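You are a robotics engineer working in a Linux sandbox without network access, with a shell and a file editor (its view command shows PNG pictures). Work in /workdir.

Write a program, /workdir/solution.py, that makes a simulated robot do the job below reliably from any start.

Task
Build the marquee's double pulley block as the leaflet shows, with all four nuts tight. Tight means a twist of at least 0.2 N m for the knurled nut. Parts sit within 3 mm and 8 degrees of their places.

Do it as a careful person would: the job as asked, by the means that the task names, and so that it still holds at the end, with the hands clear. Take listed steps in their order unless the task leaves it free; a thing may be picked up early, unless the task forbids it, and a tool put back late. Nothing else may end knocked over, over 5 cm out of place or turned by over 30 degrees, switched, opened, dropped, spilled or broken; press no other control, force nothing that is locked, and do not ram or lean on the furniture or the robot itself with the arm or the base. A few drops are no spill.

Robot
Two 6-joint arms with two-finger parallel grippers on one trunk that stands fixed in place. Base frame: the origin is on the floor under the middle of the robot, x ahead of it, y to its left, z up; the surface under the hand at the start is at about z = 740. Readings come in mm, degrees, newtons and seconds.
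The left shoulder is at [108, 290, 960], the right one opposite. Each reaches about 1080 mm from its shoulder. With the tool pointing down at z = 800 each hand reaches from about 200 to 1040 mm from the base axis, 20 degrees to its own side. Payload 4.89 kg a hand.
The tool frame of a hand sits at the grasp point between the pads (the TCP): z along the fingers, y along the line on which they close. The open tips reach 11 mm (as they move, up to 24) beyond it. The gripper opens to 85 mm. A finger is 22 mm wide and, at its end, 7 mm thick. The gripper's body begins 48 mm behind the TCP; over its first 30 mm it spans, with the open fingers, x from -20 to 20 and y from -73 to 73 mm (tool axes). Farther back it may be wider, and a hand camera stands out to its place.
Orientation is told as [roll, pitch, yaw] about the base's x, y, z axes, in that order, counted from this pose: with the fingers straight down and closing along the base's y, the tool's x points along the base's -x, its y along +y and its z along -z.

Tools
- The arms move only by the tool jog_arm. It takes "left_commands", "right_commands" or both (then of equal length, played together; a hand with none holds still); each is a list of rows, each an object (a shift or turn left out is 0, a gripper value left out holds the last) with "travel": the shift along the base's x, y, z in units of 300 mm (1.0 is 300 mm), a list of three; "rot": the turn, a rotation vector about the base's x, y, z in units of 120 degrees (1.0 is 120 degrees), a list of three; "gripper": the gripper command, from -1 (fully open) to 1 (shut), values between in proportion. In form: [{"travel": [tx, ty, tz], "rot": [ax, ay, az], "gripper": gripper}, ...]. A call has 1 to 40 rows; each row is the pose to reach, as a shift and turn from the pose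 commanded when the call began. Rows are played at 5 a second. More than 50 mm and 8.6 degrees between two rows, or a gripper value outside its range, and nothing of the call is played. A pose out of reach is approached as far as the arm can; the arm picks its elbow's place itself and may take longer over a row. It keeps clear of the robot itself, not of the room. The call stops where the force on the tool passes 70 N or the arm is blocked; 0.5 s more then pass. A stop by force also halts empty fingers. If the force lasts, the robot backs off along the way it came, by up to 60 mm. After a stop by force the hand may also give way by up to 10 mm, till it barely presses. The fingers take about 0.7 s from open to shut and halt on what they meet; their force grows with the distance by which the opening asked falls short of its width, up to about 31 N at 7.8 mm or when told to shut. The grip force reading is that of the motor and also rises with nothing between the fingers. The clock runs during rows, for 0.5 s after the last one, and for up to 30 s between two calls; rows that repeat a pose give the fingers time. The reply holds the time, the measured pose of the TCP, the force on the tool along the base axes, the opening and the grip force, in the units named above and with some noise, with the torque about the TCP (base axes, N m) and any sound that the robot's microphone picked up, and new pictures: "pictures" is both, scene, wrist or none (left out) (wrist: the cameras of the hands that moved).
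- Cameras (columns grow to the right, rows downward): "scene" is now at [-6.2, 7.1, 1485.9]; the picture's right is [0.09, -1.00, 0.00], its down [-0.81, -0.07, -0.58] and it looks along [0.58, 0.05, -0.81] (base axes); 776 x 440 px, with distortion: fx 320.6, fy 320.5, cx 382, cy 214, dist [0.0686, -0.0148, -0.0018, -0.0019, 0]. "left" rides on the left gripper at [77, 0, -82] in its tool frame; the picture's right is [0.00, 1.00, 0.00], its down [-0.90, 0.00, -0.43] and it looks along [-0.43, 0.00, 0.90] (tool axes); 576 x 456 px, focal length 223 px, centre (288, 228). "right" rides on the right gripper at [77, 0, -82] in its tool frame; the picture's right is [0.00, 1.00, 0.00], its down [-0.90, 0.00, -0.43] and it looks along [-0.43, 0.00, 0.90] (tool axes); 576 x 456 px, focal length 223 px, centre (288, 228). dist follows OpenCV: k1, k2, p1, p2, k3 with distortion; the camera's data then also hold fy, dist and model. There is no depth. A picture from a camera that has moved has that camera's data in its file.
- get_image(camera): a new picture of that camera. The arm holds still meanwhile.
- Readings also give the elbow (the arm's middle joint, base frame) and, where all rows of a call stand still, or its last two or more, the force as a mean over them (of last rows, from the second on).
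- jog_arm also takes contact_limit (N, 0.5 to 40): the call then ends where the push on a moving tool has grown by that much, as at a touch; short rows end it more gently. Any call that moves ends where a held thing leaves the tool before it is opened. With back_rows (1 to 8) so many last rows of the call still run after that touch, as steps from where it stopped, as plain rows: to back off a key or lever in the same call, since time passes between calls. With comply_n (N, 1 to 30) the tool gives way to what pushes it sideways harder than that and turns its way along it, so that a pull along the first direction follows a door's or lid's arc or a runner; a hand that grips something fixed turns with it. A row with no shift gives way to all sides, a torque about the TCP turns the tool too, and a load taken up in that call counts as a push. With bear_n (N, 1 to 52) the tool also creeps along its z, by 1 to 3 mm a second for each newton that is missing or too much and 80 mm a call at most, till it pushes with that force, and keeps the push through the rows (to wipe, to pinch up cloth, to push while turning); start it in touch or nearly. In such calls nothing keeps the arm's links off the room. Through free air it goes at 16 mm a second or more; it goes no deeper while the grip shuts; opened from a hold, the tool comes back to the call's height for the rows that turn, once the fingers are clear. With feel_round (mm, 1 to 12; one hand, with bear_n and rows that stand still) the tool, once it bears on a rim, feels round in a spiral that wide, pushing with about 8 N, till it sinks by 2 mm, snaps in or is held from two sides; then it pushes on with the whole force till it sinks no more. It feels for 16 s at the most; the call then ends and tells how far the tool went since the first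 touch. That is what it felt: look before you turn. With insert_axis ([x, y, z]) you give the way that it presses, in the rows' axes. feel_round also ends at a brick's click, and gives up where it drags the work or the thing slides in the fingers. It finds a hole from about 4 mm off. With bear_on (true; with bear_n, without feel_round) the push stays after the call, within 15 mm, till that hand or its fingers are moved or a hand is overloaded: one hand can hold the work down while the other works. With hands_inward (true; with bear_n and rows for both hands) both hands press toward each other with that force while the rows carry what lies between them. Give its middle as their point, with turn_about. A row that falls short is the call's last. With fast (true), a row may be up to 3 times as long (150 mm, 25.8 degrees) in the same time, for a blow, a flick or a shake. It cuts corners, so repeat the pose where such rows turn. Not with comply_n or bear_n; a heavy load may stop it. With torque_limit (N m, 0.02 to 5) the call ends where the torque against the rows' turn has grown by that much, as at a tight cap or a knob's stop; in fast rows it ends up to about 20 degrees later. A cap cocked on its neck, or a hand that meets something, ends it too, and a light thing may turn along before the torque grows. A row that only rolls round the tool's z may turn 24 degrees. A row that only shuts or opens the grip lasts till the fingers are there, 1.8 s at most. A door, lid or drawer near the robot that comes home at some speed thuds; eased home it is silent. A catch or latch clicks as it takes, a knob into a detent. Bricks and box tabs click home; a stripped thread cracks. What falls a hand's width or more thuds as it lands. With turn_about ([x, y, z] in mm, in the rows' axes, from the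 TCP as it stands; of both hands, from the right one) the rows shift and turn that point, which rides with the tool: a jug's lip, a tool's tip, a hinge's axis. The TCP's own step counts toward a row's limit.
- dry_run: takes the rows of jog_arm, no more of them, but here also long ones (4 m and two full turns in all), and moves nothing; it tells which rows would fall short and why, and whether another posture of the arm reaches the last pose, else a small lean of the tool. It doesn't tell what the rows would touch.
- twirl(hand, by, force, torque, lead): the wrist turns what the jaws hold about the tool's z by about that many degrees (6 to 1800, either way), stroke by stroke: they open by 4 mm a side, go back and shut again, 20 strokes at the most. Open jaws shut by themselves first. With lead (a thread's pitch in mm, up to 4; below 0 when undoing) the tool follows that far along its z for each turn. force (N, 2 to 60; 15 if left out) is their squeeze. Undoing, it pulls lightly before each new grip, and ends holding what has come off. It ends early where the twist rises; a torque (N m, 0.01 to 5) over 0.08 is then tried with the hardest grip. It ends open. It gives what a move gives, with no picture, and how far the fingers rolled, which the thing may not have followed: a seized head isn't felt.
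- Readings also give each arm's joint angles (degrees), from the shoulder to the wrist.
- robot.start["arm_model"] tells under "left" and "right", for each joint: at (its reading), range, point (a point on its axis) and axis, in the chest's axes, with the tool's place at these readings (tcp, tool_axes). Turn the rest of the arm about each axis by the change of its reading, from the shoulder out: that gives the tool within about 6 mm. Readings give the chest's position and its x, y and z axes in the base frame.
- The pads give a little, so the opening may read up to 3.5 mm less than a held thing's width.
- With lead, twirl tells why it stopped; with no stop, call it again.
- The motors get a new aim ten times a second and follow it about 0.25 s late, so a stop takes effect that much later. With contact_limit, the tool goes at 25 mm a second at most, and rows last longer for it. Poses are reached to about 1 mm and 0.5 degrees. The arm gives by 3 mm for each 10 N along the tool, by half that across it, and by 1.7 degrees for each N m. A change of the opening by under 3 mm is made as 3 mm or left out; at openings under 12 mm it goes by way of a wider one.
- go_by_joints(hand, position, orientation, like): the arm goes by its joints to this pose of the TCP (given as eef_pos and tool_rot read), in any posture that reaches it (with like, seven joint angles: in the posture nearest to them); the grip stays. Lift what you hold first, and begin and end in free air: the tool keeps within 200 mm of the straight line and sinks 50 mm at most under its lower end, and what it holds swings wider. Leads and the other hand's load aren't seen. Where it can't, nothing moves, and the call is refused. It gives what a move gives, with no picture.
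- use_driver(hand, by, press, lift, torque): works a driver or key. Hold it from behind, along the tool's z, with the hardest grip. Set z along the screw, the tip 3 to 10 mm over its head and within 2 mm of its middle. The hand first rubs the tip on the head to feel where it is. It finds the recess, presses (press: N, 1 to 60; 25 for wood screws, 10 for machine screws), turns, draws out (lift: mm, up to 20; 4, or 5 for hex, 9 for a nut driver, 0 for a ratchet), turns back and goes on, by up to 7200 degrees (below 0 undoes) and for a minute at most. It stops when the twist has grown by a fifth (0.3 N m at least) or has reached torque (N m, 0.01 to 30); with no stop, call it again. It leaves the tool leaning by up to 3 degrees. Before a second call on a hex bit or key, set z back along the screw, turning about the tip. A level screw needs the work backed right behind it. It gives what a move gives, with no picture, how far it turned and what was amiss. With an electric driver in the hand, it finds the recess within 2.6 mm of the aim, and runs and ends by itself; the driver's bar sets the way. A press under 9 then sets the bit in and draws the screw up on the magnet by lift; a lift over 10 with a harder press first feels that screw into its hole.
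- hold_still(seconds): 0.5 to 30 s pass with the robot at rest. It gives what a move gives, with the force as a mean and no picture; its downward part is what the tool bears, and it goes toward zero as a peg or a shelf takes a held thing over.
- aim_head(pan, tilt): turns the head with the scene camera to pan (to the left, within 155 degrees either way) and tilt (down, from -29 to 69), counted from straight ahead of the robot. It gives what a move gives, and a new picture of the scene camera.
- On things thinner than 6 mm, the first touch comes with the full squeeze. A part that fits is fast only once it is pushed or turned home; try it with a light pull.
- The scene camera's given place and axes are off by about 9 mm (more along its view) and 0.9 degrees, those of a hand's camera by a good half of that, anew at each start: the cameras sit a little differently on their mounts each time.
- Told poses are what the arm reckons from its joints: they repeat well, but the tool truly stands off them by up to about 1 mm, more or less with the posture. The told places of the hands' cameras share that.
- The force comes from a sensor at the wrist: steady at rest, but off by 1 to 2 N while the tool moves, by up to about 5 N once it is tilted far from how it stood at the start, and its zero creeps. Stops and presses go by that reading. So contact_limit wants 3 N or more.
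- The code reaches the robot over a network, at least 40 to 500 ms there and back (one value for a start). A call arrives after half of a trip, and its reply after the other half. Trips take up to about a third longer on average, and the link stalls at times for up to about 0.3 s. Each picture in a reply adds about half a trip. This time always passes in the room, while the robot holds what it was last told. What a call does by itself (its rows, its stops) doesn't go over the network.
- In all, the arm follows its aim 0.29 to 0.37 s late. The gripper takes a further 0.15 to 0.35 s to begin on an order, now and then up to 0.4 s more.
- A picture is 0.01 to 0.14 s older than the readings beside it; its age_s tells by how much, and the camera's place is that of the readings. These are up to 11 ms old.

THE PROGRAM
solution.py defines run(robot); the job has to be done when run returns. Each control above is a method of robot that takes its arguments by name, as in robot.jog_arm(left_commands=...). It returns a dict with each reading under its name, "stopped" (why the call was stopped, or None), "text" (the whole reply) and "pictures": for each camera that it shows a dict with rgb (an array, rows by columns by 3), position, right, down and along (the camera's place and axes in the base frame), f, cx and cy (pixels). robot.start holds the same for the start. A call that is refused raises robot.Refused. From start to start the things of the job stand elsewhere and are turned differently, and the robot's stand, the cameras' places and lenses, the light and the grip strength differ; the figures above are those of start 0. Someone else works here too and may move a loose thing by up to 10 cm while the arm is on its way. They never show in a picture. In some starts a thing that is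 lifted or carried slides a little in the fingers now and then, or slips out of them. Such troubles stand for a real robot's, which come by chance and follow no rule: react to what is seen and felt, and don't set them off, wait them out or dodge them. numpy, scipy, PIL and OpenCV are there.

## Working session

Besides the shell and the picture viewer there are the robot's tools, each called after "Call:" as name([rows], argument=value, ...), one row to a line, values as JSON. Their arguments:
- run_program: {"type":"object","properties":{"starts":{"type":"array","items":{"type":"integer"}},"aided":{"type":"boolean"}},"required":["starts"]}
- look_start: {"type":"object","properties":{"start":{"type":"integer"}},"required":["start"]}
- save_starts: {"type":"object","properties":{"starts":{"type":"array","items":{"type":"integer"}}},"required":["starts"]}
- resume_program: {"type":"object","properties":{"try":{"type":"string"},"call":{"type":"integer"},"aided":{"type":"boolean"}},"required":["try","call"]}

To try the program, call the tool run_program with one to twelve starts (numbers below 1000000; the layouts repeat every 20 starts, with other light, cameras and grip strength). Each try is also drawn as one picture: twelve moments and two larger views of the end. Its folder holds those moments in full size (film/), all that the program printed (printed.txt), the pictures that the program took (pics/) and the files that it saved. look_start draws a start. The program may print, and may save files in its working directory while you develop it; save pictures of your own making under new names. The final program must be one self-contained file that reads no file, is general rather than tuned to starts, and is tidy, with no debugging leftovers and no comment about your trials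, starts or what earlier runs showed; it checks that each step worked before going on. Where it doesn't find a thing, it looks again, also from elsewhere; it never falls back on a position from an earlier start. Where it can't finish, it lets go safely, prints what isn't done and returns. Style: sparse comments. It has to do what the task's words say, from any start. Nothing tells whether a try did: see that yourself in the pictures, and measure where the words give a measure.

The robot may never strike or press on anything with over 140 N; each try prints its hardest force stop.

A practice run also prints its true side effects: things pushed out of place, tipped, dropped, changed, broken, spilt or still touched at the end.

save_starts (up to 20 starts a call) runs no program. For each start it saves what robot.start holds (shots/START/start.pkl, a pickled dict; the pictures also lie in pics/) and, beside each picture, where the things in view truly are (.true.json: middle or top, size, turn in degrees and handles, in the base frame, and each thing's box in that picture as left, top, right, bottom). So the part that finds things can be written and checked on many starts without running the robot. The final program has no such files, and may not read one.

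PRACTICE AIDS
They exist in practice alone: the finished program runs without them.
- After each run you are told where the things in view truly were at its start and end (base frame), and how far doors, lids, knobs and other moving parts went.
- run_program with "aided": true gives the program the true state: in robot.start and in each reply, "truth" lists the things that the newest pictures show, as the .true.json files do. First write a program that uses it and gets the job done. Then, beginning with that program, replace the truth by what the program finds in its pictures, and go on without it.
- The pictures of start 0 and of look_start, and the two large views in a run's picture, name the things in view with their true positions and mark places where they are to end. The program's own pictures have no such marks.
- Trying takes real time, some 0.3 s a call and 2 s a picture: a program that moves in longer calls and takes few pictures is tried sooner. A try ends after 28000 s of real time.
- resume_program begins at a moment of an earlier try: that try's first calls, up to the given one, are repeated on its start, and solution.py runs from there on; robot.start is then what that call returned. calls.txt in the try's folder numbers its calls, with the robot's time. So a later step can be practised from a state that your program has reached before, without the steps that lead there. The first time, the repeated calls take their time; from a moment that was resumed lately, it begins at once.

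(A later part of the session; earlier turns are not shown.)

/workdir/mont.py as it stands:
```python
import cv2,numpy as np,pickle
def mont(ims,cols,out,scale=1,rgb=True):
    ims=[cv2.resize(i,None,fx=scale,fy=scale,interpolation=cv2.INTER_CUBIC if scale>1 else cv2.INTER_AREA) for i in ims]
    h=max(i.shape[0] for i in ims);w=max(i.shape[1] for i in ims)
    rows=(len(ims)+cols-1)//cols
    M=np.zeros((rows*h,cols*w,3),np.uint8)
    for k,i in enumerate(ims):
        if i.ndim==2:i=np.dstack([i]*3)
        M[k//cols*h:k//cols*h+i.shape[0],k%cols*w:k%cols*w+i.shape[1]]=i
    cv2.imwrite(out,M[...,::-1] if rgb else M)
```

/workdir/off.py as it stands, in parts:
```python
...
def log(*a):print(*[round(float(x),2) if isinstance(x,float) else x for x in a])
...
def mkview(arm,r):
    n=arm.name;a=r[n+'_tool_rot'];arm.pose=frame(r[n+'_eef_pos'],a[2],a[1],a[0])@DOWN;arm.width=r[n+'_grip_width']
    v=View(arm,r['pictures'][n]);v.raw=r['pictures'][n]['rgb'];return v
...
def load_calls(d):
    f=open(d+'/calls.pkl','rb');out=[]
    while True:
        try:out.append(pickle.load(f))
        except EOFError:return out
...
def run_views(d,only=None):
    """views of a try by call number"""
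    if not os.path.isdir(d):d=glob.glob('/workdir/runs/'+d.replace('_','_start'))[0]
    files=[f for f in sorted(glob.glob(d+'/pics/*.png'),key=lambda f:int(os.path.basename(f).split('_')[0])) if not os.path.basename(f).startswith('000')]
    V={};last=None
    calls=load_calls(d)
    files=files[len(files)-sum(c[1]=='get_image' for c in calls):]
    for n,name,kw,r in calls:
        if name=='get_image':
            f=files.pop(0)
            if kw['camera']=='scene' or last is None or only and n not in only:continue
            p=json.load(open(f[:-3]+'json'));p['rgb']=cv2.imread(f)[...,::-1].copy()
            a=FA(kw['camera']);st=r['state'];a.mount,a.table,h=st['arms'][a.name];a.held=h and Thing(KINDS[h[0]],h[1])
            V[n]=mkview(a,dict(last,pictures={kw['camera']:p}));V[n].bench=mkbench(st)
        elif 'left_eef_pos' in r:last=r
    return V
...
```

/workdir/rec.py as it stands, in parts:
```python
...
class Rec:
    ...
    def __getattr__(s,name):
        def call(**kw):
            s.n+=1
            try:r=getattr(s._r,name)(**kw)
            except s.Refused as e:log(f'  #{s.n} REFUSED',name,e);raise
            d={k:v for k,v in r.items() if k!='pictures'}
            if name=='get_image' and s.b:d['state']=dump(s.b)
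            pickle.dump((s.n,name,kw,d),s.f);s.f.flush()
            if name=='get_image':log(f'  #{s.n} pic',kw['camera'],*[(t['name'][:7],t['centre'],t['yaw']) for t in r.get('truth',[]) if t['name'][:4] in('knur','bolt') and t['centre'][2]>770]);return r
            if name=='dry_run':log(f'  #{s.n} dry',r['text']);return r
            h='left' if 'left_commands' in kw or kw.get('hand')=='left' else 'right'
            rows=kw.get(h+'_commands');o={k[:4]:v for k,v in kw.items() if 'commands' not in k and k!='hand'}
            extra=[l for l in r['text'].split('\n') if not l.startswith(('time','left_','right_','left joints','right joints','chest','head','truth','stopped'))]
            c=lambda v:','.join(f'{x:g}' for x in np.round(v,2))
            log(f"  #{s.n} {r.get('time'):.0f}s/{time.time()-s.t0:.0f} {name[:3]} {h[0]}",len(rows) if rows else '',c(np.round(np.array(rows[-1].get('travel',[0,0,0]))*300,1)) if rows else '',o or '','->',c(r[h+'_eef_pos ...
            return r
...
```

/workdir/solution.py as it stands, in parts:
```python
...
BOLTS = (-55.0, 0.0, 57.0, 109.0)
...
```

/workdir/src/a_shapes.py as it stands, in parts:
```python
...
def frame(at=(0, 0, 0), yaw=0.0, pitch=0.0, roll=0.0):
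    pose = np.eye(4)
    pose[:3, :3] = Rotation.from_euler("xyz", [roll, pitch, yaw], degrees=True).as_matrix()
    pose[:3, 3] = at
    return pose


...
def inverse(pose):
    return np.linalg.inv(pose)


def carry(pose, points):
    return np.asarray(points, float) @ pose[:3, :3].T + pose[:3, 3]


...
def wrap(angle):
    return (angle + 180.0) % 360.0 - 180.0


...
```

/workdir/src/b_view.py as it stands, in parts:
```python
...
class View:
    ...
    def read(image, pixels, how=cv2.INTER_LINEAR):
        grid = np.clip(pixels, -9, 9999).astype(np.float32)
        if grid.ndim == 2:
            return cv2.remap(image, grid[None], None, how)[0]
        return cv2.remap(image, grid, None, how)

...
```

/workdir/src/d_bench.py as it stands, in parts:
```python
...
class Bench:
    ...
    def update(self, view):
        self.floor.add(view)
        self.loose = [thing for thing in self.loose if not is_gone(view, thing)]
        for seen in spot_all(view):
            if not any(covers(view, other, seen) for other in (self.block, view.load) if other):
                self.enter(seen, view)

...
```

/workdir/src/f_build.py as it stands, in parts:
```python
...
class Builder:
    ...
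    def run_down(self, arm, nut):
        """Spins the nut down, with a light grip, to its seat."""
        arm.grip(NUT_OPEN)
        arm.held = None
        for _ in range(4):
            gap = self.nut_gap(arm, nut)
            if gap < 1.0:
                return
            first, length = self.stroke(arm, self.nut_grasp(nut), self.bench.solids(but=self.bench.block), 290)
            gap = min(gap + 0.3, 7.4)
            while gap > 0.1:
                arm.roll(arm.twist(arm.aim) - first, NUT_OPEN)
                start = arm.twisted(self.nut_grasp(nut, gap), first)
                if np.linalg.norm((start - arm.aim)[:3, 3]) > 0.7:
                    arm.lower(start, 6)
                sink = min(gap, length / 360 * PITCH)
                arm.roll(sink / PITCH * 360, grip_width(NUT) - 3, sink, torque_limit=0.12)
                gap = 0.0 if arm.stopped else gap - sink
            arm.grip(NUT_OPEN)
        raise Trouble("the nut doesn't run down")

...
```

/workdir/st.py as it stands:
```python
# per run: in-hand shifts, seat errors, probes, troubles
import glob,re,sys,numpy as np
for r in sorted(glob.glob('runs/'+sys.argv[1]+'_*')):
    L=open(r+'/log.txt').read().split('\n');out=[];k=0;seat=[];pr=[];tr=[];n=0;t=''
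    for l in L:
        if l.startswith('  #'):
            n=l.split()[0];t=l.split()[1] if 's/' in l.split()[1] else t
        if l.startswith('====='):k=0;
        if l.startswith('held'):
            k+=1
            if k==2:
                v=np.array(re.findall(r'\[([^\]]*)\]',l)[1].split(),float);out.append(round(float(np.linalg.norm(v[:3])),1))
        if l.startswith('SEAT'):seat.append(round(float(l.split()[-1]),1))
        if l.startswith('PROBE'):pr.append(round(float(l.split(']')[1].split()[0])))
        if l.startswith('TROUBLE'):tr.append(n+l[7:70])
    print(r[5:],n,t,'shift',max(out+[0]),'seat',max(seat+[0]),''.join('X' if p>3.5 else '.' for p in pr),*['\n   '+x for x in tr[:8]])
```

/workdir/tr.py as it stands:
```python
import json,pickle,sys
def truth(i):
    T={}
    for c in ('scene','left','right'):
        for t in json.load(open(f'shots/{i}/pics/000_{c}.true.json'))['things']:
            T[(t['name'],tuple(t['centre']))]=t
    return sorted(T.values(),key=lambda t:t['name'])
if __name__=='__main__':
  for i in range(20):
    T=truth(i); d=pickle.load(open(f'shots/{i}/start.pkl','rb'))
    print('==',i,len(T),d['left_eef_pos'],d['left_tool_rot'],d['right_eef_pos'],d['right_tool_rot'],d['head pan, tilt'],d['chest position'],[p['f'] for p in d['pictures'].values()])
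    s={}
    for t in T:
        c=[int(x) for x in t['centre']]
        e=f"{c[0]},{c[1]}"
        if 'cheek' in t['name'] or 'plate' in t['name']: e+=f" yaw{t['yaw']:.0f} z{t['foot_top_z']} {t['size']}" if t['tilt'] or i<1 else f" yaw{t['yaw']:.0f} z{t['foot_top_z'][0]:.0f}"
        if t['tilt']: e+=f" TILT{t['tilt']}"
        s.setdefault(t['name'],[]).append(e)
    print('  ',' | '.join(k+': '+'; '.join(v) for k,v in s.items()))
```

Call:
run_program(starts=[21,24,26,28,33,35], aided=true)

```text
start 21: the program ran to its end; ended at 1194 s after 504 calls; force stops 0; side effects: none; picture: runs/012_start21/film.png
truly, at the start (base frame, mm): bolted cheek middle [646.0, 46.0, 779.0], turned -180.0 degrees; axle sleeve middle [550.0, 279.0, 758.0], turned 17.0 degrees; axle sleeve middle [407.0, 19.0, 758.0], turned -106.0 degrees; large sheave middle [550.0, 144.0, 748.0], turned 118.0 degrees; small sheave middle [607.0, -67.0, 748.0], turned -122.0 degrees; spacer middle [684.0, 151.0, 748.0], turned -102.0 degrees; spacer middle [467.0, -298.0, 748.0], turned -165.0 degrees; large sheave middle [491.0, 39.0, 748.0], turned -166.0 degrees; small sheave middle [466.0, 172.0, 748.0], turned -121.0 degrees; spacer middle [505.0, -220.0, 748.0], turned 166.0 degrees; spacer middle [449.0, -241.0, 748.0], turned 37.0 degrees; eye plate middle [727.0, -295.0, 758.0], turned -94.0 degrees; drilled cheek middle [502.0, -106.0, 746.0], turned 8.0 degrees; knurled nut middle [456.0, -368.0, 747.0], turned -144.0 degrees; knurled nut middle [729.0, -26.0, 747.0], turned -119.0 degrees; knurled nut middle [355.0, -146.0, 747.0], turned -89.0 degrees
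truly, at the end (base frame, mm): bolted cheek middle [671.0, 74.0, 779.0], turned 89.0 degrees; large sheave middle [671.0, 48.0, 781.0], turned 28.0 degrees; small sheave middle [671.0, 105.0, 781.0], turned 148.0 degrees; large sheave middle [671.0, 48.0, 760.0], turned 114.0 degrees; small sheave middle [671.0, 105.0, 760.0], turned 139.0 degrees; spacer middle [670.0, -7.0, 781.0], turned 125.0 degrees; eye plate middle [671.0, 53.0, 771.0], turned 89.0 degrees; drilled cheek middle [671.0, 74.0, 796.0], turned 89.0 degrees; knurled nut middle [671.0, 105.0, 809.0], turned 29.0 degrees; knurled nut middle [672.0, 157.0, 809.0], turned 90.0 degrees; knurled nut middle [671.0, 48.0, 809.0], turned 114.0 degrees; knurled nut middle [670.0, -7.0, 809.0], turned -77.0 degrees; plate rest middle [680.0, -304.0, 748.0], turned -94.0 degrees
Trying again: the spacer slid in the fingers.
Trying again: the block isn't where it was.

start 24: the program ran to its end; ended at 878 s after 569 calls; force stops 0; side effects: none; picture: runs/012_start24/film.png
truly, at the start (base frame, mm): bolted cheek middle [587.0, -8.0, 779.0], turned -86.0 degrees; axle sleeve middle [761.0, 220.0, 758.0], turned 95.0 degrees; axle sleeve middle [473.0, 348.0, 758.0], turned -6.0 degrees; large sheave middle [676.0, 115.0, 748.0], turned -112.0 degrees; small sheave middle [535.0, 221.0, 748.0], turned -138.0 degrees; spacer middle [360.0, 67.0, 748.0], turned -40.0 degrees; spacer middle [409.0, 73.0, 748.0], turned -113.0 degrees; large sheave middle [714.0, 11.0, 748.0], turned 9.0 degrees; small sheave middle [458.0, 243.0, 748.0], turned -75.0 degrees; spacer middle [504.0, -25.0, 748.0], turned -4.0 degrees; spacer middle [693.0, -96.0, 748.0], turned -154.0 degrees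; eye plate middle [544.0, -265.0, 758.0], turned -108.0 degrees; drilled cheek middle [393.0, -168.0, 749.0], turned 25.0 degrees; knurled nut middle [394.0, -64.0, 747.0], turned -124.0 degrees; knurled nut middle [449.0, -36.0, 747.0], turned -66.0 degrees; knurled nut middle [357.0, -363.0, 747.0], turned 90.0 degrees
truly, at the end (base frame, mm): bolted cheek middle [587.0, -9.0, 779.0], turned -86.0 degrees; axle sleeve middle [585.0, 17.0, 770.0], turned 109.0 degrees; axle sleeve middle [477.0, 329.0, 748.0], turned 11.0 degrees; large sheave middle [676.0, 115.0, 748.0], turned -112.0 degrees; small sheave middle [535.0, 221.0, 748.0], turned -138.0 degrees; spacer middle [360.0, 67.0, 748.0], turned -40.0 degrees; spacer middle [409.0, 73.0, 748.0], turned -113.0 degrees; large sheave middle [714.0, 11.0, 748.0], turned 9.0 degrees; small sheave middle [458.0, 243.0, 748.0], turned -75.0 degrees; spacer middle [504.0, -25.0, 748.0], turned -4.0 degrees; spacer middle [693.0, -96.0, 748.0], turned -154.0 degrees; eye plate middle [544.0, -265.0, 758.0], turned -108.0 degrees; drilled cheek middle [485.0, -432.0, 746.0], turned -36.0 degrees; knurled nut middle [394.0, -64.0, 747.0], turned -124.0 degrees; knurled nut middle [449.0, -36.0, 747.0], turned -66.0 degrees; knurled nut middle [357.0, -363.0, 747.0], turned 90.0 degrees
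Trying again: the left hand was stopped on its way (stopped in row 4 (left hand): the held thing left the tool; the commanded pose is now the measured one).
Trying again: no axle sleeve is to be seen.
Trying again: no axle sleeve is to be seen.
Trying again: no axle sleeve is to be seen.
Trying again: no axle sleeve is to be seen.
Trying again: no axle sleeve is to be seen.
Trying again: no axle sleeve is to be seen.
Trying again: no axle sleeve is to be seen.
Stopped: no axle sleeve is to be seen.

start 26: the program ran to its end; ended at 1270 s after 490 calls; force stops 0; side effects: none; picture: runs/012_start26/film.png
truly, at the start (base frame, mm): bolted cheek middle [555.0, -43.0, 779.0], turned 4.0 degrees; axle sleeve middle [429.0, 284.0, 758.0], turned 167.0 degrees; axle sleeve middle [341.0, -54.0, 758.0], turned -4.0 degrees; large sheave middle [537.0, 289.0, 748.0], turned 89.0 degrees; small sheave middle [539.0, 385.0, 748.0], turned 178.0 degrees; spacer middle [299.0, 107.0, 748.0], turned -131.0 degrees; spacer middle [529.0, -177.0, 748.0], turned 39.0 degrees; large sheave middle [533.0, 81.0, 748.0], turned -55.0 degrees; small sheave middle [562.0, 157.0, 748.0], turned 95.0 degrees; spacer middle [360.0, 214.0, 748.0], turned 133.0 degrees; spacer middle [413.0, 112.0, 748.0], turned -14.0 degrees; eye plate middle [570.0, -334.0, 758.0], turned -112.0 degrees; drilled cheek middle [332.0, -189.0, 755.0], turned 107.0 degrees; knurled nut middle [340.0, 30.0, 747.0], turned -66.0 degrees; knurled nut middle [337.0, -423.0, 747.0], turned -170.0 degrees; knurled nut middle [355.0, -157.0, 747.0], turned 147.0 degrees
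truly, at the end (base frame, mm): bolted cheek middle [534.0, -20.0, 779.0], turned 84.0 degrees; large sheave middle [531.0, -45.0, 781.0], turned 133.0 degrees; small sheave middle [538.0, 12.0, 781.0], turned -138.0 degrees; large sheave middle [531.0, -45.0, 760.0], turned 9.0 degrees; small sheave middle [537.0, 12.0, 760.0], turned 159.0 degrees; spacer middle [525.0, -100.0, 781.0], turned 47.0 degrees; eye plate middle [532.0, -40.0, 771.0], turned 84.0 degrees; drilled cheek middle [535.0, -19.0, 796.0], turned 84.0 degrees; knurled nut middle [537.0, 11.0, 809.0], turned -131.0 degrees; knurled nut middle [525.0, -100.0, 809.0], turned -42.0 degrees; knurled nut middle [531.0, -45.0, 809.0], turned 135.0 degrees; knurled nut middle [543.0, 63.0, 809.0], turned 171.0 degrees; plate rest middle [523.0, -328.0, 748.0], turned -112.0 degrees
Trying again: the block isn't where it was.

start 28: the program ran to its end; ended at 1500 s after 740 calls; force stops 0; side effects: none; picture: runs/012_start28/film.png
truly, at the start (base frame, mm): bolted cheek middle [450.0, 266.0, 779.0], turned -94.0 degrees; axle sleeve middle [561.0, 170.0, 758.0], turned -41.0 degrees; axle sleeve middle [589.0, 226.0, 758.0], turned 158.0 degrees; large sheave middle [550.0, 364.0, 748.0], turned 168.0 degrees; small sheave middle [615.0, 98.0, 748.0], turned -136.0 degrees; spacer middle [314.0, 305.0, 748.0], turned -175.0 degrees; spacer middle [268.0, 172.0, 748.0], turned -104.0 degrees; large sheave middle [480.0, 101.0, 748.0], turned 32.0 degrees; small sheave middle [533.0, 547.0, 748.0], turned 116.0 degrees; spacer middle [411.0, 98.0, 748.0], turned 33.0 degrees; spacer middle [545.0, 283.0, 748.0], turned -85.0 degrees; eye plate middle [538.0, -112.0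, 758.0], turned -79.0 degrees; drilled cheek middle [399.0, -161.0, 750.0], turned -164.0 degrees; knurled nut middle [351.0, -70.0, 747.0], turned -154.0 degrees; knurled nut middle [374.0, 20.0, 747.0], turned 4.0 degrees; knurled nut middle [274.0, 88.0, 747.0], turned -137.0 degrees
truly, at the end (base frame, mm): bolted cheek middle [448.0, 134.0, 779.0], turned -90.0 degrees; large sheave middle [448.0, 160.0, 760.0], turned -162.0 degrees; small sheave middle [448.0, 103.0, 781.0], turned -116.0 degrees; large sheave middle [447.0, 160.0, 781.0], turned 92.0 degrees; eye plate middle [447.0, 155.0, 771.0], turned -90.0 degrees; drilled cheek middle [448.0, 134.0, 796.0], turned -90.0 degrees; knurled nut middle [447.0, 51.0, 809.0], turned 12.0 degrees; knurled nut middle [448.0, 215.0, 809.0], turned 5.0 degrees; knurled nut middle [448.0, 160.0, 809.0], turned 169.0 degrees; knurled nut middle [448.0, 103.0, 809.0], turned 180.0 degrees
Trying again: the spacer slid in the fingers.
Trying again: the spacer slid in the fingers.
Trying again: the spacer slid in the fingers.
Trying again: the spacer isn't on its seat.
Trying again: the spacer slid in the fingers.
Trying again: the spacer slid in the fingers.
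Trying again: the spacer slid in the fingers.
Trying again: the knurled nut slid in the fingers.
Trying again: the knurled nut slid in the fingers.
Trying again: the knurled nut slid in the fingers.
Trying again: the knurled nut slid in the fingers.
Trying again: the block isn't where it was.

start 33: the program ran to its end; ended at 1065 s after 491 calls; force stops 0; side effects: none; picture: runs/012_start33/film.png
truly, at the start (base frame, mm): bolted cheek middle [558.0, 282.0, 779.0], turned 104.0 degrees; axle sleeve middle [469.0, 452.0, 758.0], turned -83.0 degrees; axle sleeve middle [760.0, 325.0, 758.0], turned 141.0 degrees; large sheave middle [681.0, 318.0, 748.0], turned -75.0 degrees; small sheave middle [512.0, 109.0, 748.0], turned -141.0 degrees; spacer middle [394.0, 250.0, 748.0], turned 75.0 degrees; spacer middle [399.0, 132.0, 748.0], turned 27.0 degrees; large sheave middle [456.0, 245.0, 748.0], turned 100.0 degrees; small sheave middle [675.0, 212.0, 748.0], turned -70.0 degrees; spacer middle [575.0, 16.0, 748.0], turned 69.0 degrees; spacer middle [582.0, 124.0, 748.0], turned 161.0 degrees; eye plate middle [584.0, -217.0, 758.0], turned -75.0 degrees; drilled cheek middle [702.0, 48.0, 746.0], turned -90.0 degrees; knurled nut middle [369.0, -99.0, 747.0], turned 67.0 degrees; knurled nut middle [462.0, -33.0, 747.0], turned -6.0 degrees; knurled nut middle [367.0, -44.0, 747.0], turned 84.0 degrees
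truly, at the end (base frame, mm): bolted cheek middle [561.0, 137.0, 779.0], turned 89.0 degrees; large sheave middle [561.0, 111.0, 760.0], turned -105.0 degrees; large sheave middle [561.0, 112.0, 781.0], turned 69.0 degrees; eye plate middle [561.0, 116.0, 771.0], turned 89.0 degrees; drilled cheek middle [562.0, 138.0, 796.0], turned 89.0 degrees; knurled nut middle [560.0, 56.0, 809.0], turned -138.0 degrees; knurled nut middle [562.0, 220.0, 809.0], turned -30.0 degrees; knurled nut middle [561.0, 111.0, 809.0], turned 10.0 degrees; knurled nut middle [561.0, 168.0, 809.0], turned 95.0 degrees; plate rest middle [542.0, -241.0, 748.0], turned -75.0 degrees
Trying again: the nut isn't to be seen on its bolt.
Trying again: the block isn't where it was.
Trying again: the block isn't where it was.

start 35: the program ran to its end; ended at 1752 s after 739 calls; force stops 0; side effects: none; picture: runs/012_start35/film.png
truly, at the start (base frame, mm): bolted cheek middle [628.0, 204.0, 779.0], turned 159.0 degrees; axle sleeve middle [479.0, 217.0, 758.0], turned -179.0 degrees; axle sleeve middle [462.0, 328.0, 758.0], turned 130.0 degrees; large sheave middle [751.0, 377.0, 748.0], turned 145.0 degrees; small sheave middle [532.0, 357.0, 748.0], turned -67.0 degrees; spacer middle [513.0, -74.0, 748.0], turned 154.0 degrees; spacer middle [667.0, 91.0, 748.0], turned -84.0 degrees; large sheave middle [427.0, 239.0, 748.0], turned -178.0 degrees; small sheave middle [527.0, 75.0, 748.0], turned -6.0 degrees; spacer middle [486.0, -26.0, 748.0], turned -177.0 degrees; spacer middle [557.0, -208.0, 749.0], turned 9.0 degrees; eye plate middle [714.0, -246.0, 758.0], turned -107.0 degrees; drilled cheek middle [549.0, -181.0, 759.0], turned -178.0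 degrees; knurled nut middle [690.0, -19.0, 747.0], turned -116.0 degrees; knurled nut middle [526.0, -327.0, 747.0], turned -162.0 degrees; knurled nut middle [451.0, 134.0, 747.0], turned 88.0 degrees
truly, at the end (base frame, mm): bolted cheek middle [602.0, -77.0, 779.0], turned -52.0 degrees; large sheave middle [587.0, -57.0, 760.0], turned -88.0 degrees; small sheave middle [622.0, -101.0, 760.0], turned 60.0 degrees; spacer middle [552.0, -14.0, 781.0], turned -40.0 degrees; large sheave middle [586.0, -57.0, 781.0], turned -32.0 degrees; small sheave middle [622.0, -101.0, 781.0], turned 151.0 degrees; spacer middle [653.0, -143.0, 760.0], turned 152.0 degrees; spacer middle [653.0, -142.0, 781.0], turned 170.0 degrees; eye plate middle [589.0, -61.0, 771.0], turned -52.0 degrees; drilled cheek middle [602.0, -77.0, 796.0], turned -52.0 degrees; knurled nut middle [552.0, -14.0, 809.0], turned -142.0 degrees; knurled nut middle [653.0, -142.0, 809.0], turned 83.0 degrees; knurled nut middle [586.0, -57.0, 809.0], turned 128.0 degrees; knurled nut middle [621.0, -102.0, 809.0], turned 173.0 degrees
Trying again: the left hand was stopped on its way (stopped in row 4 (left hand): the held thing left the tool; the commanded pose is now the measured one).
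Trying again: the spacer slid in the fingers.
Trying again: the nut isn't to be seen on its bolt.
Trying again: the block isn't where it was.
Trying again: the block isn't where it was.
Trying again: a nut doesn't get tight.
Trying again: the block isn't where it was.
Trying again: a nut doesn't get tight.
Trying again: the block isn't where it was.
Trying again: a nut doesn't get tight.
Trying again: the block isn't where it was.
Trying again: a nut doesn't get tight.
Trying again: the block isn't where it was.
Trying again: a nut doesn't get tight.
Stopped: the block isn't where it was.
```

```bash
cd /workdir; python st.py 012; grep -n "===== tighten" runs/012_start21/log.txt | head; ./lg 012_21 | sed -n '/===== tighten/,$p' | cut -c1-190
```

```text
012_start21 #504 1194s/2652 shift 1.2 seat 0.9 ..................... 
   #114 the spacer slid in the fingers 
   #374 the block isn't where it was
012_start24 #569 878s/1148 shift 0.2 seat 0.5 . 
   #38 the left hand was stopped on its way (stopped in row 4 (left h 
   #123 no axle sleeve is to be seen 
   #208 no axle sleeve is to be seen 
   #268 no axle sleeve is to be seen 
   #328 no axle sleeve is to be seen 
   #388 no axle sleeve is to be seen 
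   #448 no axle sleeve is to be seen 
   #508 no axle sleeve is to be seen
012_start26 #490 1270s/3261 shift 0.5 seat 1.3 ...........XX.......XX... 
   #351 the block isn't where it was
012_start28 #740 1500s/3090 shift 1.4 seat 0.9 ..................... 
   #109 the spacer slid in the fingers 
   #134 the spacer slid in the fingers 
   #159 the spacer slid in the fingers 
   #181 the spacer isn't on its seat 
   #197 the spacer slid in the fingers 
   #240 the spacer slid in the fingers 
   #347 the spacer slid in the fingers 
   #503 the knurled nut slid in the fingers
012_start33 #491 1065s/2724 shift 0.7 seat 1.4 .............XX........ 
   #304 the nut isn't to be seen on its bolt 
   #389 the block isn't where it was 
   #412 the block isn't where it was
012_start35 #739 1752s/4969 shift 0.7 seat 1.2 ...XX....X.............. 
   #209 the left hand was stopped on its way (stopped in row 4 (left h 
   #277 the spacer slid in the fingers 
   #400 the nut isn't to be seen on its bolt 
   #430 the block isn't where it was 
   #474 the block isn't where it was 
   #532 a nut doesn't get tight 
   #538 the block isn't where it was 
   #624 a nut doesn't get tight
667:===== tighten 3
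717:===== tighten 0
===== tighten 3
 #438 1018s/1773 r 19 -163.1,-567,150 -> 399,-520,1019.8 0,-0.1,-0.2 F -0.91,-0.69,-0.2 M 0.01,-0.07,0 w 35.1 0 
 #439 1023s/1777 l 19 263.5,-475.6,-157.3 -> 663.3,43.8,863 0,-0.1,-1.5 F 0.66,-1.68,0.19 M 0.26,0.09,0.04 w 78.0 0 
 #440 pic left ('bolted ', [646.0, 45.0, 779.0], 179.0) ('knurled', [615.0, 46.0, 809.0], -75.0) ('knurled', [563.0, 47.0, 809.0], 9.0) ('knurled', [672.0, 44.0, 810.0], 
block [671.84 44.18 740.75] 178.61 q 0.81 1.0
 #441 1025s/1779 l 3 0.3,0.2,-29.5 -> 663.7,43.7,833.3 0,-0.1,-1.5 F 0.92,-1.43,0.05 M 0.2,0.1,0.04 w 78.0 0 
 #442 1028s/1782 l 9 0,0.2,-30 -> 663.6,44.4,803.4 0,-0.1,-1.5 F 0.72,-1.75,0.09 M 0.23,0.11,0.04 w 78.0 0 
 #443 1030s/1792 l 3 0,0,0 -> 663.6,44.3,803.7 0,-0.2,-1.5 F 0.64,-1.75,0.27 M 0.2,-0.02,0.05 w 61.6 44 
 #444 1034s/1857 l 16 8.3,11.6,21.1 -> 672.7,55.9,823.9 -0.2,0,-89.8 F 0.09,-1.57,-10.17 M 0.11,0.01,0.03 w 61.6 44 
 #445 1036s/1882 l 10 0,0,-22.3 -> 672.7,55.7,804.4 -0.1,0.4,-89.8 F -0.21,-1.96,-4.6 M 0.12,0.05,0.03 w 61.6 44 STOP 10 : CONTACT 
 #446 1038s/1894 l 3 -0.2,0.1,-2.2 -> 672.8,55.6,804.3 0,0.4,-89.7 F -0.52,-1.27,-4.04 M 0.19,0,0.05 w 61.6 44 
 #447 1041s/1908 l 3 0,0,0 -> 672.8,55.7,804.4 -0.1,0.4,-89.8 F 0.28,-1.42,-1.59 M 0.24,0.08,0.03 w 78.5 0 
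 #448 1043s/1909 l 5 0,0,65.6 -> 672.6,55.6,867.6 -0.1,0.4,-89.8 F 0.3,-1.24,0.07 M 0.18,0.07,0.01 w 78.5 0 
 #449 pic left ('bolted ', [672.0, 73.0, 779.0], 90.0) ('knurled', [672.0, 104.0, 809.0], -163.0) ('knurled', [672.0, 156.0, 809.0], -80.0) ('knurled', [673.0, 47.0, 810.
block [672.98 47.79 740.78] 90.4 q 0.79 1.0
 #450 1049s/1916 l 22 -0.1,93.6,2.4 -> 672.5,149.3,870.2 -6.8,22.4,58 F 0,-1.9,-0.4 M 0.23,0,0.01 w 51.2 0 
 #451 1051s/1918 l 8 -0.1,18.8,-14.9 -> 672.1,168.4,855.3 -0.1,45.3,90.4 F -0.76,-1.88,0.24 M 0.2,-0.09,0.15 w 51.2 0 
 #452 pic left ('bolted ', [672.0, 73.0, 779.0], 90.0) ('knurled', [672.0, 104.0, 809.0], -163.0) ('knurled', [672.0, 156.0, 809.0], -80.0) ('knurled', [673.0, 47.0, 810.
block [672.76 47.79 740.96] 90.36 q 0.8 1.0
 #453 1053s/1921 l 3 -0.1,-0.1,-19.8 -> 672.1,168.4,834.9 -0.1,45.3,90.3 F -0.66,-1.81,0.13 M 0.22,-0.08,0.15 w 51.2 0 
 #454 1056s/1923 l 8 -0,-0,-29.9 -> 672.2,168.3,805.5 -0.1,45.3,90.3 F -0.77,-1.66,0.63 M 0.25,-0.07,0.15 w 51.2 0 
 #455 1059s/1942 l 3 0,0,0 -> 672.2,168.3,805.6 -0.1,44.8,90.3 F -0.92,-1.75,0.74 M 0.28,-0.11,0.27 w 35.1 26 
stroke ((8.076733213353554), (110)) 18
 #456 1064s/2001 r 23 273,567.8,-170.5 -> 671.9,47.9,849.2 0,-0.2,137.4 F 0.32,0.37,0.24 M -0.04,0.1,-0.01 w 35.1 0 
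 #457 pic right ('bolted ', [672.0, 73.0, 779.0], 90.0) ('knurled', [672.0, 104.0, 809.0], -163.0) ('knurled', [672.0, 156.0, 809.0], -80.0) ('knurled', [673.0, 47.0, 810
block [672.19 47.54 739.77] 90.28 q 0.7 0.68
GAP [ 0. -0. -0.46 0. 0. 0. ] 0.93 1.0
 #458 1067s/2033 r 7 -0.4,-0.3,-21.1 -> 672.1,48,828.4 0,-0.2,137.4 F -0.39,0.32,-0.24 M -0.06,-0.07,-0.02 w 35.1 0 
 #459 1073s/2100 r 17 0,0,-0 -> 672.1,46.3,827.7 0,-0.4,-43 F -0.2,-2.3,0.7 M -0.06,0.04,0.08 w 26.0 45 
 #460 1076s/2130 r 10 0,0,-0 -> 671.9,47.8,828.1 -0.1,0,137.5 F -0.6,0,-0.3 M -0.01,-0.07,-0.02 w 35.6 0 
 #461 1080s/2172 r 17 0,0,-0 -> 672.1,47.5,828.2 0.1,0,76.5 F -0.1,-0.6,0.2 M 0.1,-0.04,-0.3 w 25.5 45 STOP 7 : the torque grew by the amount asked 
 #462 1082s/2190 r 4 0,0,-0 -> 672,47.5,828.3 0.1,-0.1,107.5 F -0.4,-0.2,0 M 0.02,-0.06,-0.02 w 35.1 0 
 #463 1084s/2206 r 8 0,0,-0 -> 671.8,47.5,828.4 0.1,-0.1,104.8 F -0.2,-0.4,0 M 0.12,-0.03,-0.29 w 25.5 45 STOP 4 : the torque grew by the amount asked 
 #464 1086s/2220 r 3 0,0,0 -> 671.8,47.6,828.4 0.1,-0.1,105.6 F -0.27,-0.5,-0.02 M 0.11,-0.05,-0.03 w 34.3 0 
 #465 1088s/2230 r 4 0,0,41.7 -> 671.8,47.7,870.4 0.1,-0.1,105.6 F -0.42,-0.3,-0.08 M 0.05,-0.02,-0.04 w 34.3 0 
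stroke ((30.790815994506964), (150)) 24
 #466 1091s/2248 r 12 0.5,-55,-21.9 -> 671.8,-7.1,848.1 0,-0.2,173.8 F -0.25,0.15,-0.1 M -0.04,-0.07,-0.01 w 34.3 0 
 #467 pic right ('bolted ', [672.0, 73.0, 779.0], 90.0) ('knurled', [672.0, 104.0, 809.0], -164.0) ('knurled', [672.0, 156.0, 809.0], -80.0) ('knurled', [672.0, 47.0, 809
block [671.32 47.29 739.94] 90.17 q 0.83 0.97
GAP [-0. -0. -0.52 0. -0. -0. ] 0.95 1.0
 #468 1094s/2263 r 6 -0.7,-0.4,-19.9 -> 671.2,-8.2,828.1 0,-0.2,173.8 F -0.25,-0.17,0.08 M 0.04,-0.08,0 w 34.3 0 
 #469 1100s/2300 r 22 0,0,-0 -> 671.4,-8.2,827.6 0,-0.2,-27.8 F 0.6,-0.4,-0.2 M -0.01,0.04,-0.3 w 26.0 45 STOP 19 : the torque grew by the amount asked 
 #470 1102s/2310 r 4 0,0,-0 -> 671.4,-8.1,827.8 0,-0.2,3.2 F -0.1,0,-0.2 M 0,0.01,-0.03 w 35.1 0 
 #471 1104s/2320 r 8 0,0,-0 -> 671.3,-8,827.8 0,-0.2,2.3 F -0.6,-0.2,0.1 M 0.04,-0.07,-0.29 w 25.5 45 STOP 4 : the torque grew by the amount asked 
 #472 1106s/2329 r 3 0,0,0 -> 671.3,-8,827.9 0,-0.2,2.6 F -0.45,-0.02,-0.44 M 0,-0.08,-0.04 w 34.3 0 
 #473 1107s/2336 r 4 0,0,42 -> 671.4,-8,869.9 0,-0.2,2.6 F -0.36,-0.32,-0.7 M -0.01,0,-0.04 w 34.3 0 
 #474 1109s/2343 r 3 0,0,0 -> 671.4,-8,869.8 0,-0.2,2.6 F -0.01,-0.15,-0.93 M 0.04,0,-0.03 w 34.3 0 
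 #475 1113s/2365 r 19 -271.4,-512,150.1 -> 400,-519.5,1020 -0.1,0,0.3 F -0.63,-0.3,-0.14 M -0.05,0.04,-0.04 w 34.3 0 
 #476 1115s/2369 l 3 0,0,0 -> 672.2,168.9,805.5 0,44.7,89.9 F -0.43,-1.81,0.52 M 0.26,-0.05,0.11 w 43.7 0 
 #477 1117s/2371 l 5 0,0,64.5 -> 672.3,168.9,870.4 -0.1,44.7,89.9 F -0.91,-1.45,0.12 M 0.12,-0.05,0.09 w 43.7 0 
===== tighten 0
 #478 1122s/2373 l 18 -272.2,351.5,149.9 -> 400.3,519.8,1020.5 0,-0.2,-0.1 F -0.47,-1.09,-0.08 M 0.23,0.04,0.02 w 43.7 0 
 #479 1127s/2375 r 22 271.6,501.3,-166.3 -> 671.5,-18.2,853.5 0,44.7,-89.7 F 1.86,3.47,0.54 M -0.31,0.15,0.1 w 58.5 0 
 #480 pic right ('bolted ', [671.0, 73.0, 779.0], 90.0) ('knurled', [671.0, 104.0, 809.0], -164.0) ('knurled', [672.0, 156.0, 809.0], -80.0) ('knurled', [671.0, 47.0, 809
block [670.75 46.93 739.77] 89.64 q 0.86 1.0
 #481 1129s/2377 r 3 -1.2,-0.3,-20.1 -> 670.3,-18.6,834 0,44.7,-90.2 F 1.76,3.59,0.47 M -0.34,0.15,0.09 w 58.5 0 
 #482 1132s/2379 r 8 0,0,-30 -> 670.2,-18.9,803.9 0,44.7,-90.2 F 1.23,3.49,0.8 M -0.41,0.08,0.01 w 58.5 0 
 #483 1135s/2388 r 3 0,0,0 -> 670.1,-19,803.7 0,44.7,-90.2 F 1.09,3.43,0.82 M -0.42,0.1,0.07 w 42.4 26 
stroke ((8.03021788957751), (70)) 22
 #484 1138s/2406 l 15 271,-416.1,-171.9 -> 671.2,103.9,848.3 0.3,-0.1,53.5 F 0.62,-1.5,-0.16 M 0.14,0.05,0.04 w 34.8 0 
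 #485 pic left ('bolted ', [671.0, 73.0, 779.0], 90.0) ('knurled', [671.0, 104.0, 809.0], -164.0) ('knurled', [672.0, 156.0, 809.0], -80.0) ('knurled', [671.0, 47.0, 809.
block [671.13 46.84 740.03] 89.53 q 0.72 0.82
GAP [-0. -0. -0.12 -0. -0. 0. ] 0.68 1.0
 #486 1141s/2420 l 6 0.4,0,-19.8 -> 671.3,103.9,828.4 0.2,-0.1,53.5 F 0.16,-1.39,-0.08 M 0.22,0.02,0.05 w 34.8 0 
 #487 1148s/2458 l 21 0,0,-0 -> 671.8,104.4,827.7 0,-0.1,-116.4 F -0.9,-1,0 M 0.21,0.01,-0.23 w 25.5 45 STOP 17 : the torque grew by the amount asked 
 #488 1150s/2467 l 4 0,0,-0 -> 671.9,104.4,827.8 0,-0.1,-85.5 F 0.6,-0.7,0.3 M 0.1,0.1,0.03 w 35.1 0 
 #489 1153s/2485 l 8 0,0,-0 -> 671.9,104.4,827.2 0,-0.1,-96 F -0.3,-1.3,0.2 M 0.2,0,-0.11 w 25.5 44 STOP 6 : the torque grew by the amount asked 
 #490 1155s/2493 l 3 0,0,0 -> 672,104.4,827.3 0,-0.1,-95.8 F -0.04,-1.26,-0.07 M 0.18,0.03,0.04 w 34.1 0 
 #491 1157s/2501 l 4 0,0,42.3 -> 671.7,104.7,869.9 0,-0.1,-95.8 F -0.05,-1.52,-0.14 M 0.27,0.05,0.01 w 34.1 0 
stroke ((31.212040232817344), (120)) 24
 #492 1162s/2525 l 22 0.2,42,0 -> 672,146.5,869.9 -0.1,0,70.7 F 0.1,-1,0.1 M 0.13,0.02,0.04 w 34.1 0 
 #493 1164s/2536 l 8 0,9.5,-21.6 -> 672.1,156,848.4 0,0.1,108.3 F 0.88,-1.38,-0.31 M 0.2,0.13,0.04 w 34.1 0 
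 #494 pic left ('bolted ', [671.0, 73.0, 779.0], 90.0) ('knurled', [671.0, 104.0, 809.0], 29.0) ('knurled', [672.0, 156.0, 809.0], -81.0) ('knurled', [671.0, 47.0, 809.0]
block [670.88 47.84 739.99] 89.16 q 0.7 0.7
GAP [-0. 0. -0.3 0. -0. 0. ] 0.85 1.0
 #495 1167s/2550 l 7 0.5,0.9,-20 -> 672.8,157,828.1 0,0.1,108.3 F 0.1,-1.44,0 M 0.19,0,0.04 w 34.1 0 
 #496 1173s/2584 l 22 0,0,-0 -> 672.6,156.8,827.4 0.2,-0.2,-82.7 F -0.2,-0.8,-0.4 M 0.16,0.11,-0.26 w 25.5 44 STOP 18 : the torque grew by the amount asked 
 #497 1175s/2594 l 4 0,0,-0 -> 672.7,156.8,827.4 0.2,-0.2,-51.3 F 0.5,-1.4,0.2 M 0.2,0.08,0.04 w 35.1 0 
 #498 1178s/2605 l 8 0,0,-0 -> 672.4,156.9,827.2 0.1,-0.2,-54.8 F -0.3,-0.9,-0.1 M 0.22,0.09,-0.27 w 25.5 45 STOP 4 : the torque grew by the amount asked 
 #499 1179s/2616 l 3 0,0,0 -> 672.4,156.9,827.2 0.1,-0.2,-53.9 F 0.44,-1.08,-0.09 M 0.13,0.11,0.03 w 34.1 0 
 #500 1181s/2624 l 4 0,0,42.4 -> 672.3,157.1,870.1 0.1,-0.2,-53.9 F 0.07,-1.2,-0.34 M 0.18,0.04,0.02 w 34.1 0 
 #501 1185s/2644 l 15 -272.5,363.1,150 -> 400.4,519.5,1019.9 0.1,0.1,0.1 F -0.25,-1.04,-0.12 M 0.27,0.11,0.02 w 34.1 0 
 #502 1187s/2648 r 3 0,0,0 -> 669.9,-19,803.7 0,44.7,-90.3 F 1.22,3.71,0.68 M -0.37,0.1,0.06 w 52.0 0 
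 #503 1189s/2649 r 5 0,0,66.4 -> 669.7,-19,870.1 0,44.7,-90.3 F 1.43,3.94,-0.45 M -0.22,0.14,0.05 w 52.0 0 
 #504 1194s/2652 r 22 -270.3,-501.1,150 -> 399.3,-519.4,1020 -0.1,-0.2,0.1 F -0.57,-0.21,-0.42 M -0.06,0.02,-0.03 w 52.0 0 
```

```bash
cd /workdir; cat > tg.py <<'E'
# tightening phase: per gripped stroke: turn, Mz before/after, stop; true nut turns
from off import *
for run in sys.argv[1:]:
    d='runs/'+run.replace('_','_start');L=open(d+'/log.txt').read()
    if '===== tighten' not in L:continue
    n0=int(L[L.index('===== tighten'):].split('#')[1].split()[0]);C=load_calls(d);last=None;prev={};line=''
    print('==',run)
    for n,name,kw,r in C:
        if name=='jog_arm':
            h='left' if 'left_commands' in kw else 'right'
            if n>=n0 and 'torque_limit' in kw:
                t=(last[h+'_tool_rot'][2]-r[h+'_tool_rot'][2]+20)%360-20
                line+=f" #{n}{h[0]} lim{kw['torque_limit']} {t:.0f}° {last[h+'_moment'][2]-r[h+'_moment'][2]:.2f}{'!' if r['stopped'] else ''}";g=r[h+'_gripper_force']
            last=r
        elif name=='get_image' and n>=n0:
            T=r.get('truth',[]);B=[t for t in T if t['name'].startswith('bolted')];s=''
            if B:
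                M=inverse(frame(B[0]['centre'],B[0]['yaw']))
                now={int(np.argmin(abs(np.array(BOLTS)-26-carry(M,t['centre'])[0]))):t['yaw']-B[0]['yaw'] for t in T if t['name'].startswith('knur')}
                s=' '.join(f'nut{k}:{(prev[k]-now[k]+20)%360-20:.0f}' for k in now if k in prev and abs(wrap(prev[k]-now[k]))>3)+f" blk {B[0]['yaw']}";prev.update(now)
            if line:print(line[:230],'|',s,f'g{g:.0f}');line=''
    print(line[:230])
E
python tg.py 012_26 012_28 012_33 012_35
```

```text
== 012_26
 #435r lim0.32 220° -0.08 #437r lim0.32 220° -0.12 #439r lim0.28 6° 0.05! #441r lim0.25 5° 0.10! | nut1:156 blk 89.0 g29
 #447r lim0.32 240° -0.02 #449r lim0.32 240° -0.12 #451r lim0.28 11° 0.09! #453r lim0.25 12° 0.12! | nut0:37 blk 89.0 g29
 #468l lim0.32 230° 0.03 #470l lim0.32 230° -0.09 #472l lim0.28 58° 0.10! #474l lim0.25 10° 0.10! | nut2:94 blk 87.0 g29
 #480l lim0.32 240° -0.09 #482l lim0.32 89° 0.11! #484l lim0.25 10° 0.04!
== 012_28
 #693l lim0.32 201° 0.17! #695l lim0.25 10° 0.14! | nut1:144 blk -90.0 g29
 #702l lim0.32 232° 0.15! #704l lim0.25 2° 0.22! | nut0:219 blk -90.0 g29
 #721r lim0.32 74° 0.13! #723r lim0.25 6° 0.17! |  blk -90.0 g29
 #729r lim0.32 240° -0.05 #731r lim0.32 56° 0.12! #733r lim0.25 8° 0.13!
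== 012_33
 #439r lim0.32 230° -0.06 #441r lim0.32 55° 0.11! #443r lim0.25 10° 0.13! | nut1:272 blk 90.0 g30
 #449r lim0.32 240° -0.11 #451r lim0.32 111° 0.13! #453r lim0.25 8° 0.14! | nut0:199 blk 90.0 g30
 #468l lim0.32 210° -0.12 #470l lim0.32 13° 0.08! #472l lim0.25 11° 0.14! |  blk 90.0 g30
 #478l lim0.32 240° -0.02 #480l lim0.32 240° -0.06 #482l lim0.28 42° 0.22! #484l lim0.25 8° 0.14!
== 012_35
 #521r lim0.32 230° -0.15 #523r lim0.32 230° -0.11 #525r lim0.28 230° -0.06 #527r lim0.28 230° -0.06 #529r lim0.25 230° -0.01 #531r lim0.25 230° 0.01 | nut3:23 nut1:176 blk -153.0 g17
 #559l lim0.32 210° -0.12 #561l lim0.32 210° -0.09 #563l lim0.28 210° -0.09 #565l lim0.28 210° -0.07 #567l lim0.25 61° 0.11! #569l lim0.25 8° 0.11! | nut1:6 blk -91.0 g21
 #575l lim0.32 240° -0.09 #577l lim0.32 240° -0.17 #579l lim0.28 239° -0.19 #581l lim0.28 240° -0.21 #583l lim0.25 14° 0.11! #585l lim0.25 13° 0.09! | nut0:218 blk -91.0 g21
 #602r lim0.32 230° -0.11 #604r lim0.32 220° 0.15! #606r lim0.25 7° 0.12! | nut2:45 blk -95.0 g21
 #613r lim0.32 240° -0.12 #615r lim0.32 240° -0.03 #617r lim0.28 240° 0.01 #619r lim0.28 240° 0.01 #621r lim0.25 240° 0.01 #623r lim0.25 240° 0.00 | nut3:112 blk -108.0 g17
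 #642r lim0.32 240° -0.18 #644r lim0.32 46° 0.01! #646r lim0.25 15° -0.06! #648r lim0.28 240° 0.00 #650r lim0.28 240° 0.02 #652r lim0.25 240° 0.00 #654r lim0.25 240° -0.02 |  blk -123.0 g17
 #685r lim0.32 240° 0.05 #687r lim0.32 240° -0.01 #689r lim0.28 240° -0.03 #691r lim0.28 240° 0.00 #693r lim0.25 240° -0.01 #695r lim0.25 240° -0.02 |  blk -106.0 g17
 #714r lim0.32 240° -0.19 #716r lim0.32 28° -0.06! #718r lim0.25 11° -0.09! #720r lim0.28 27° -0.14! #722r lim0.25 8° -0.09! #724r lim0.28 240° -0.05 #726r lim0.25 240° 0.01 #728r lim0.25 240° 0.00 |  blk -52.0 g17
```

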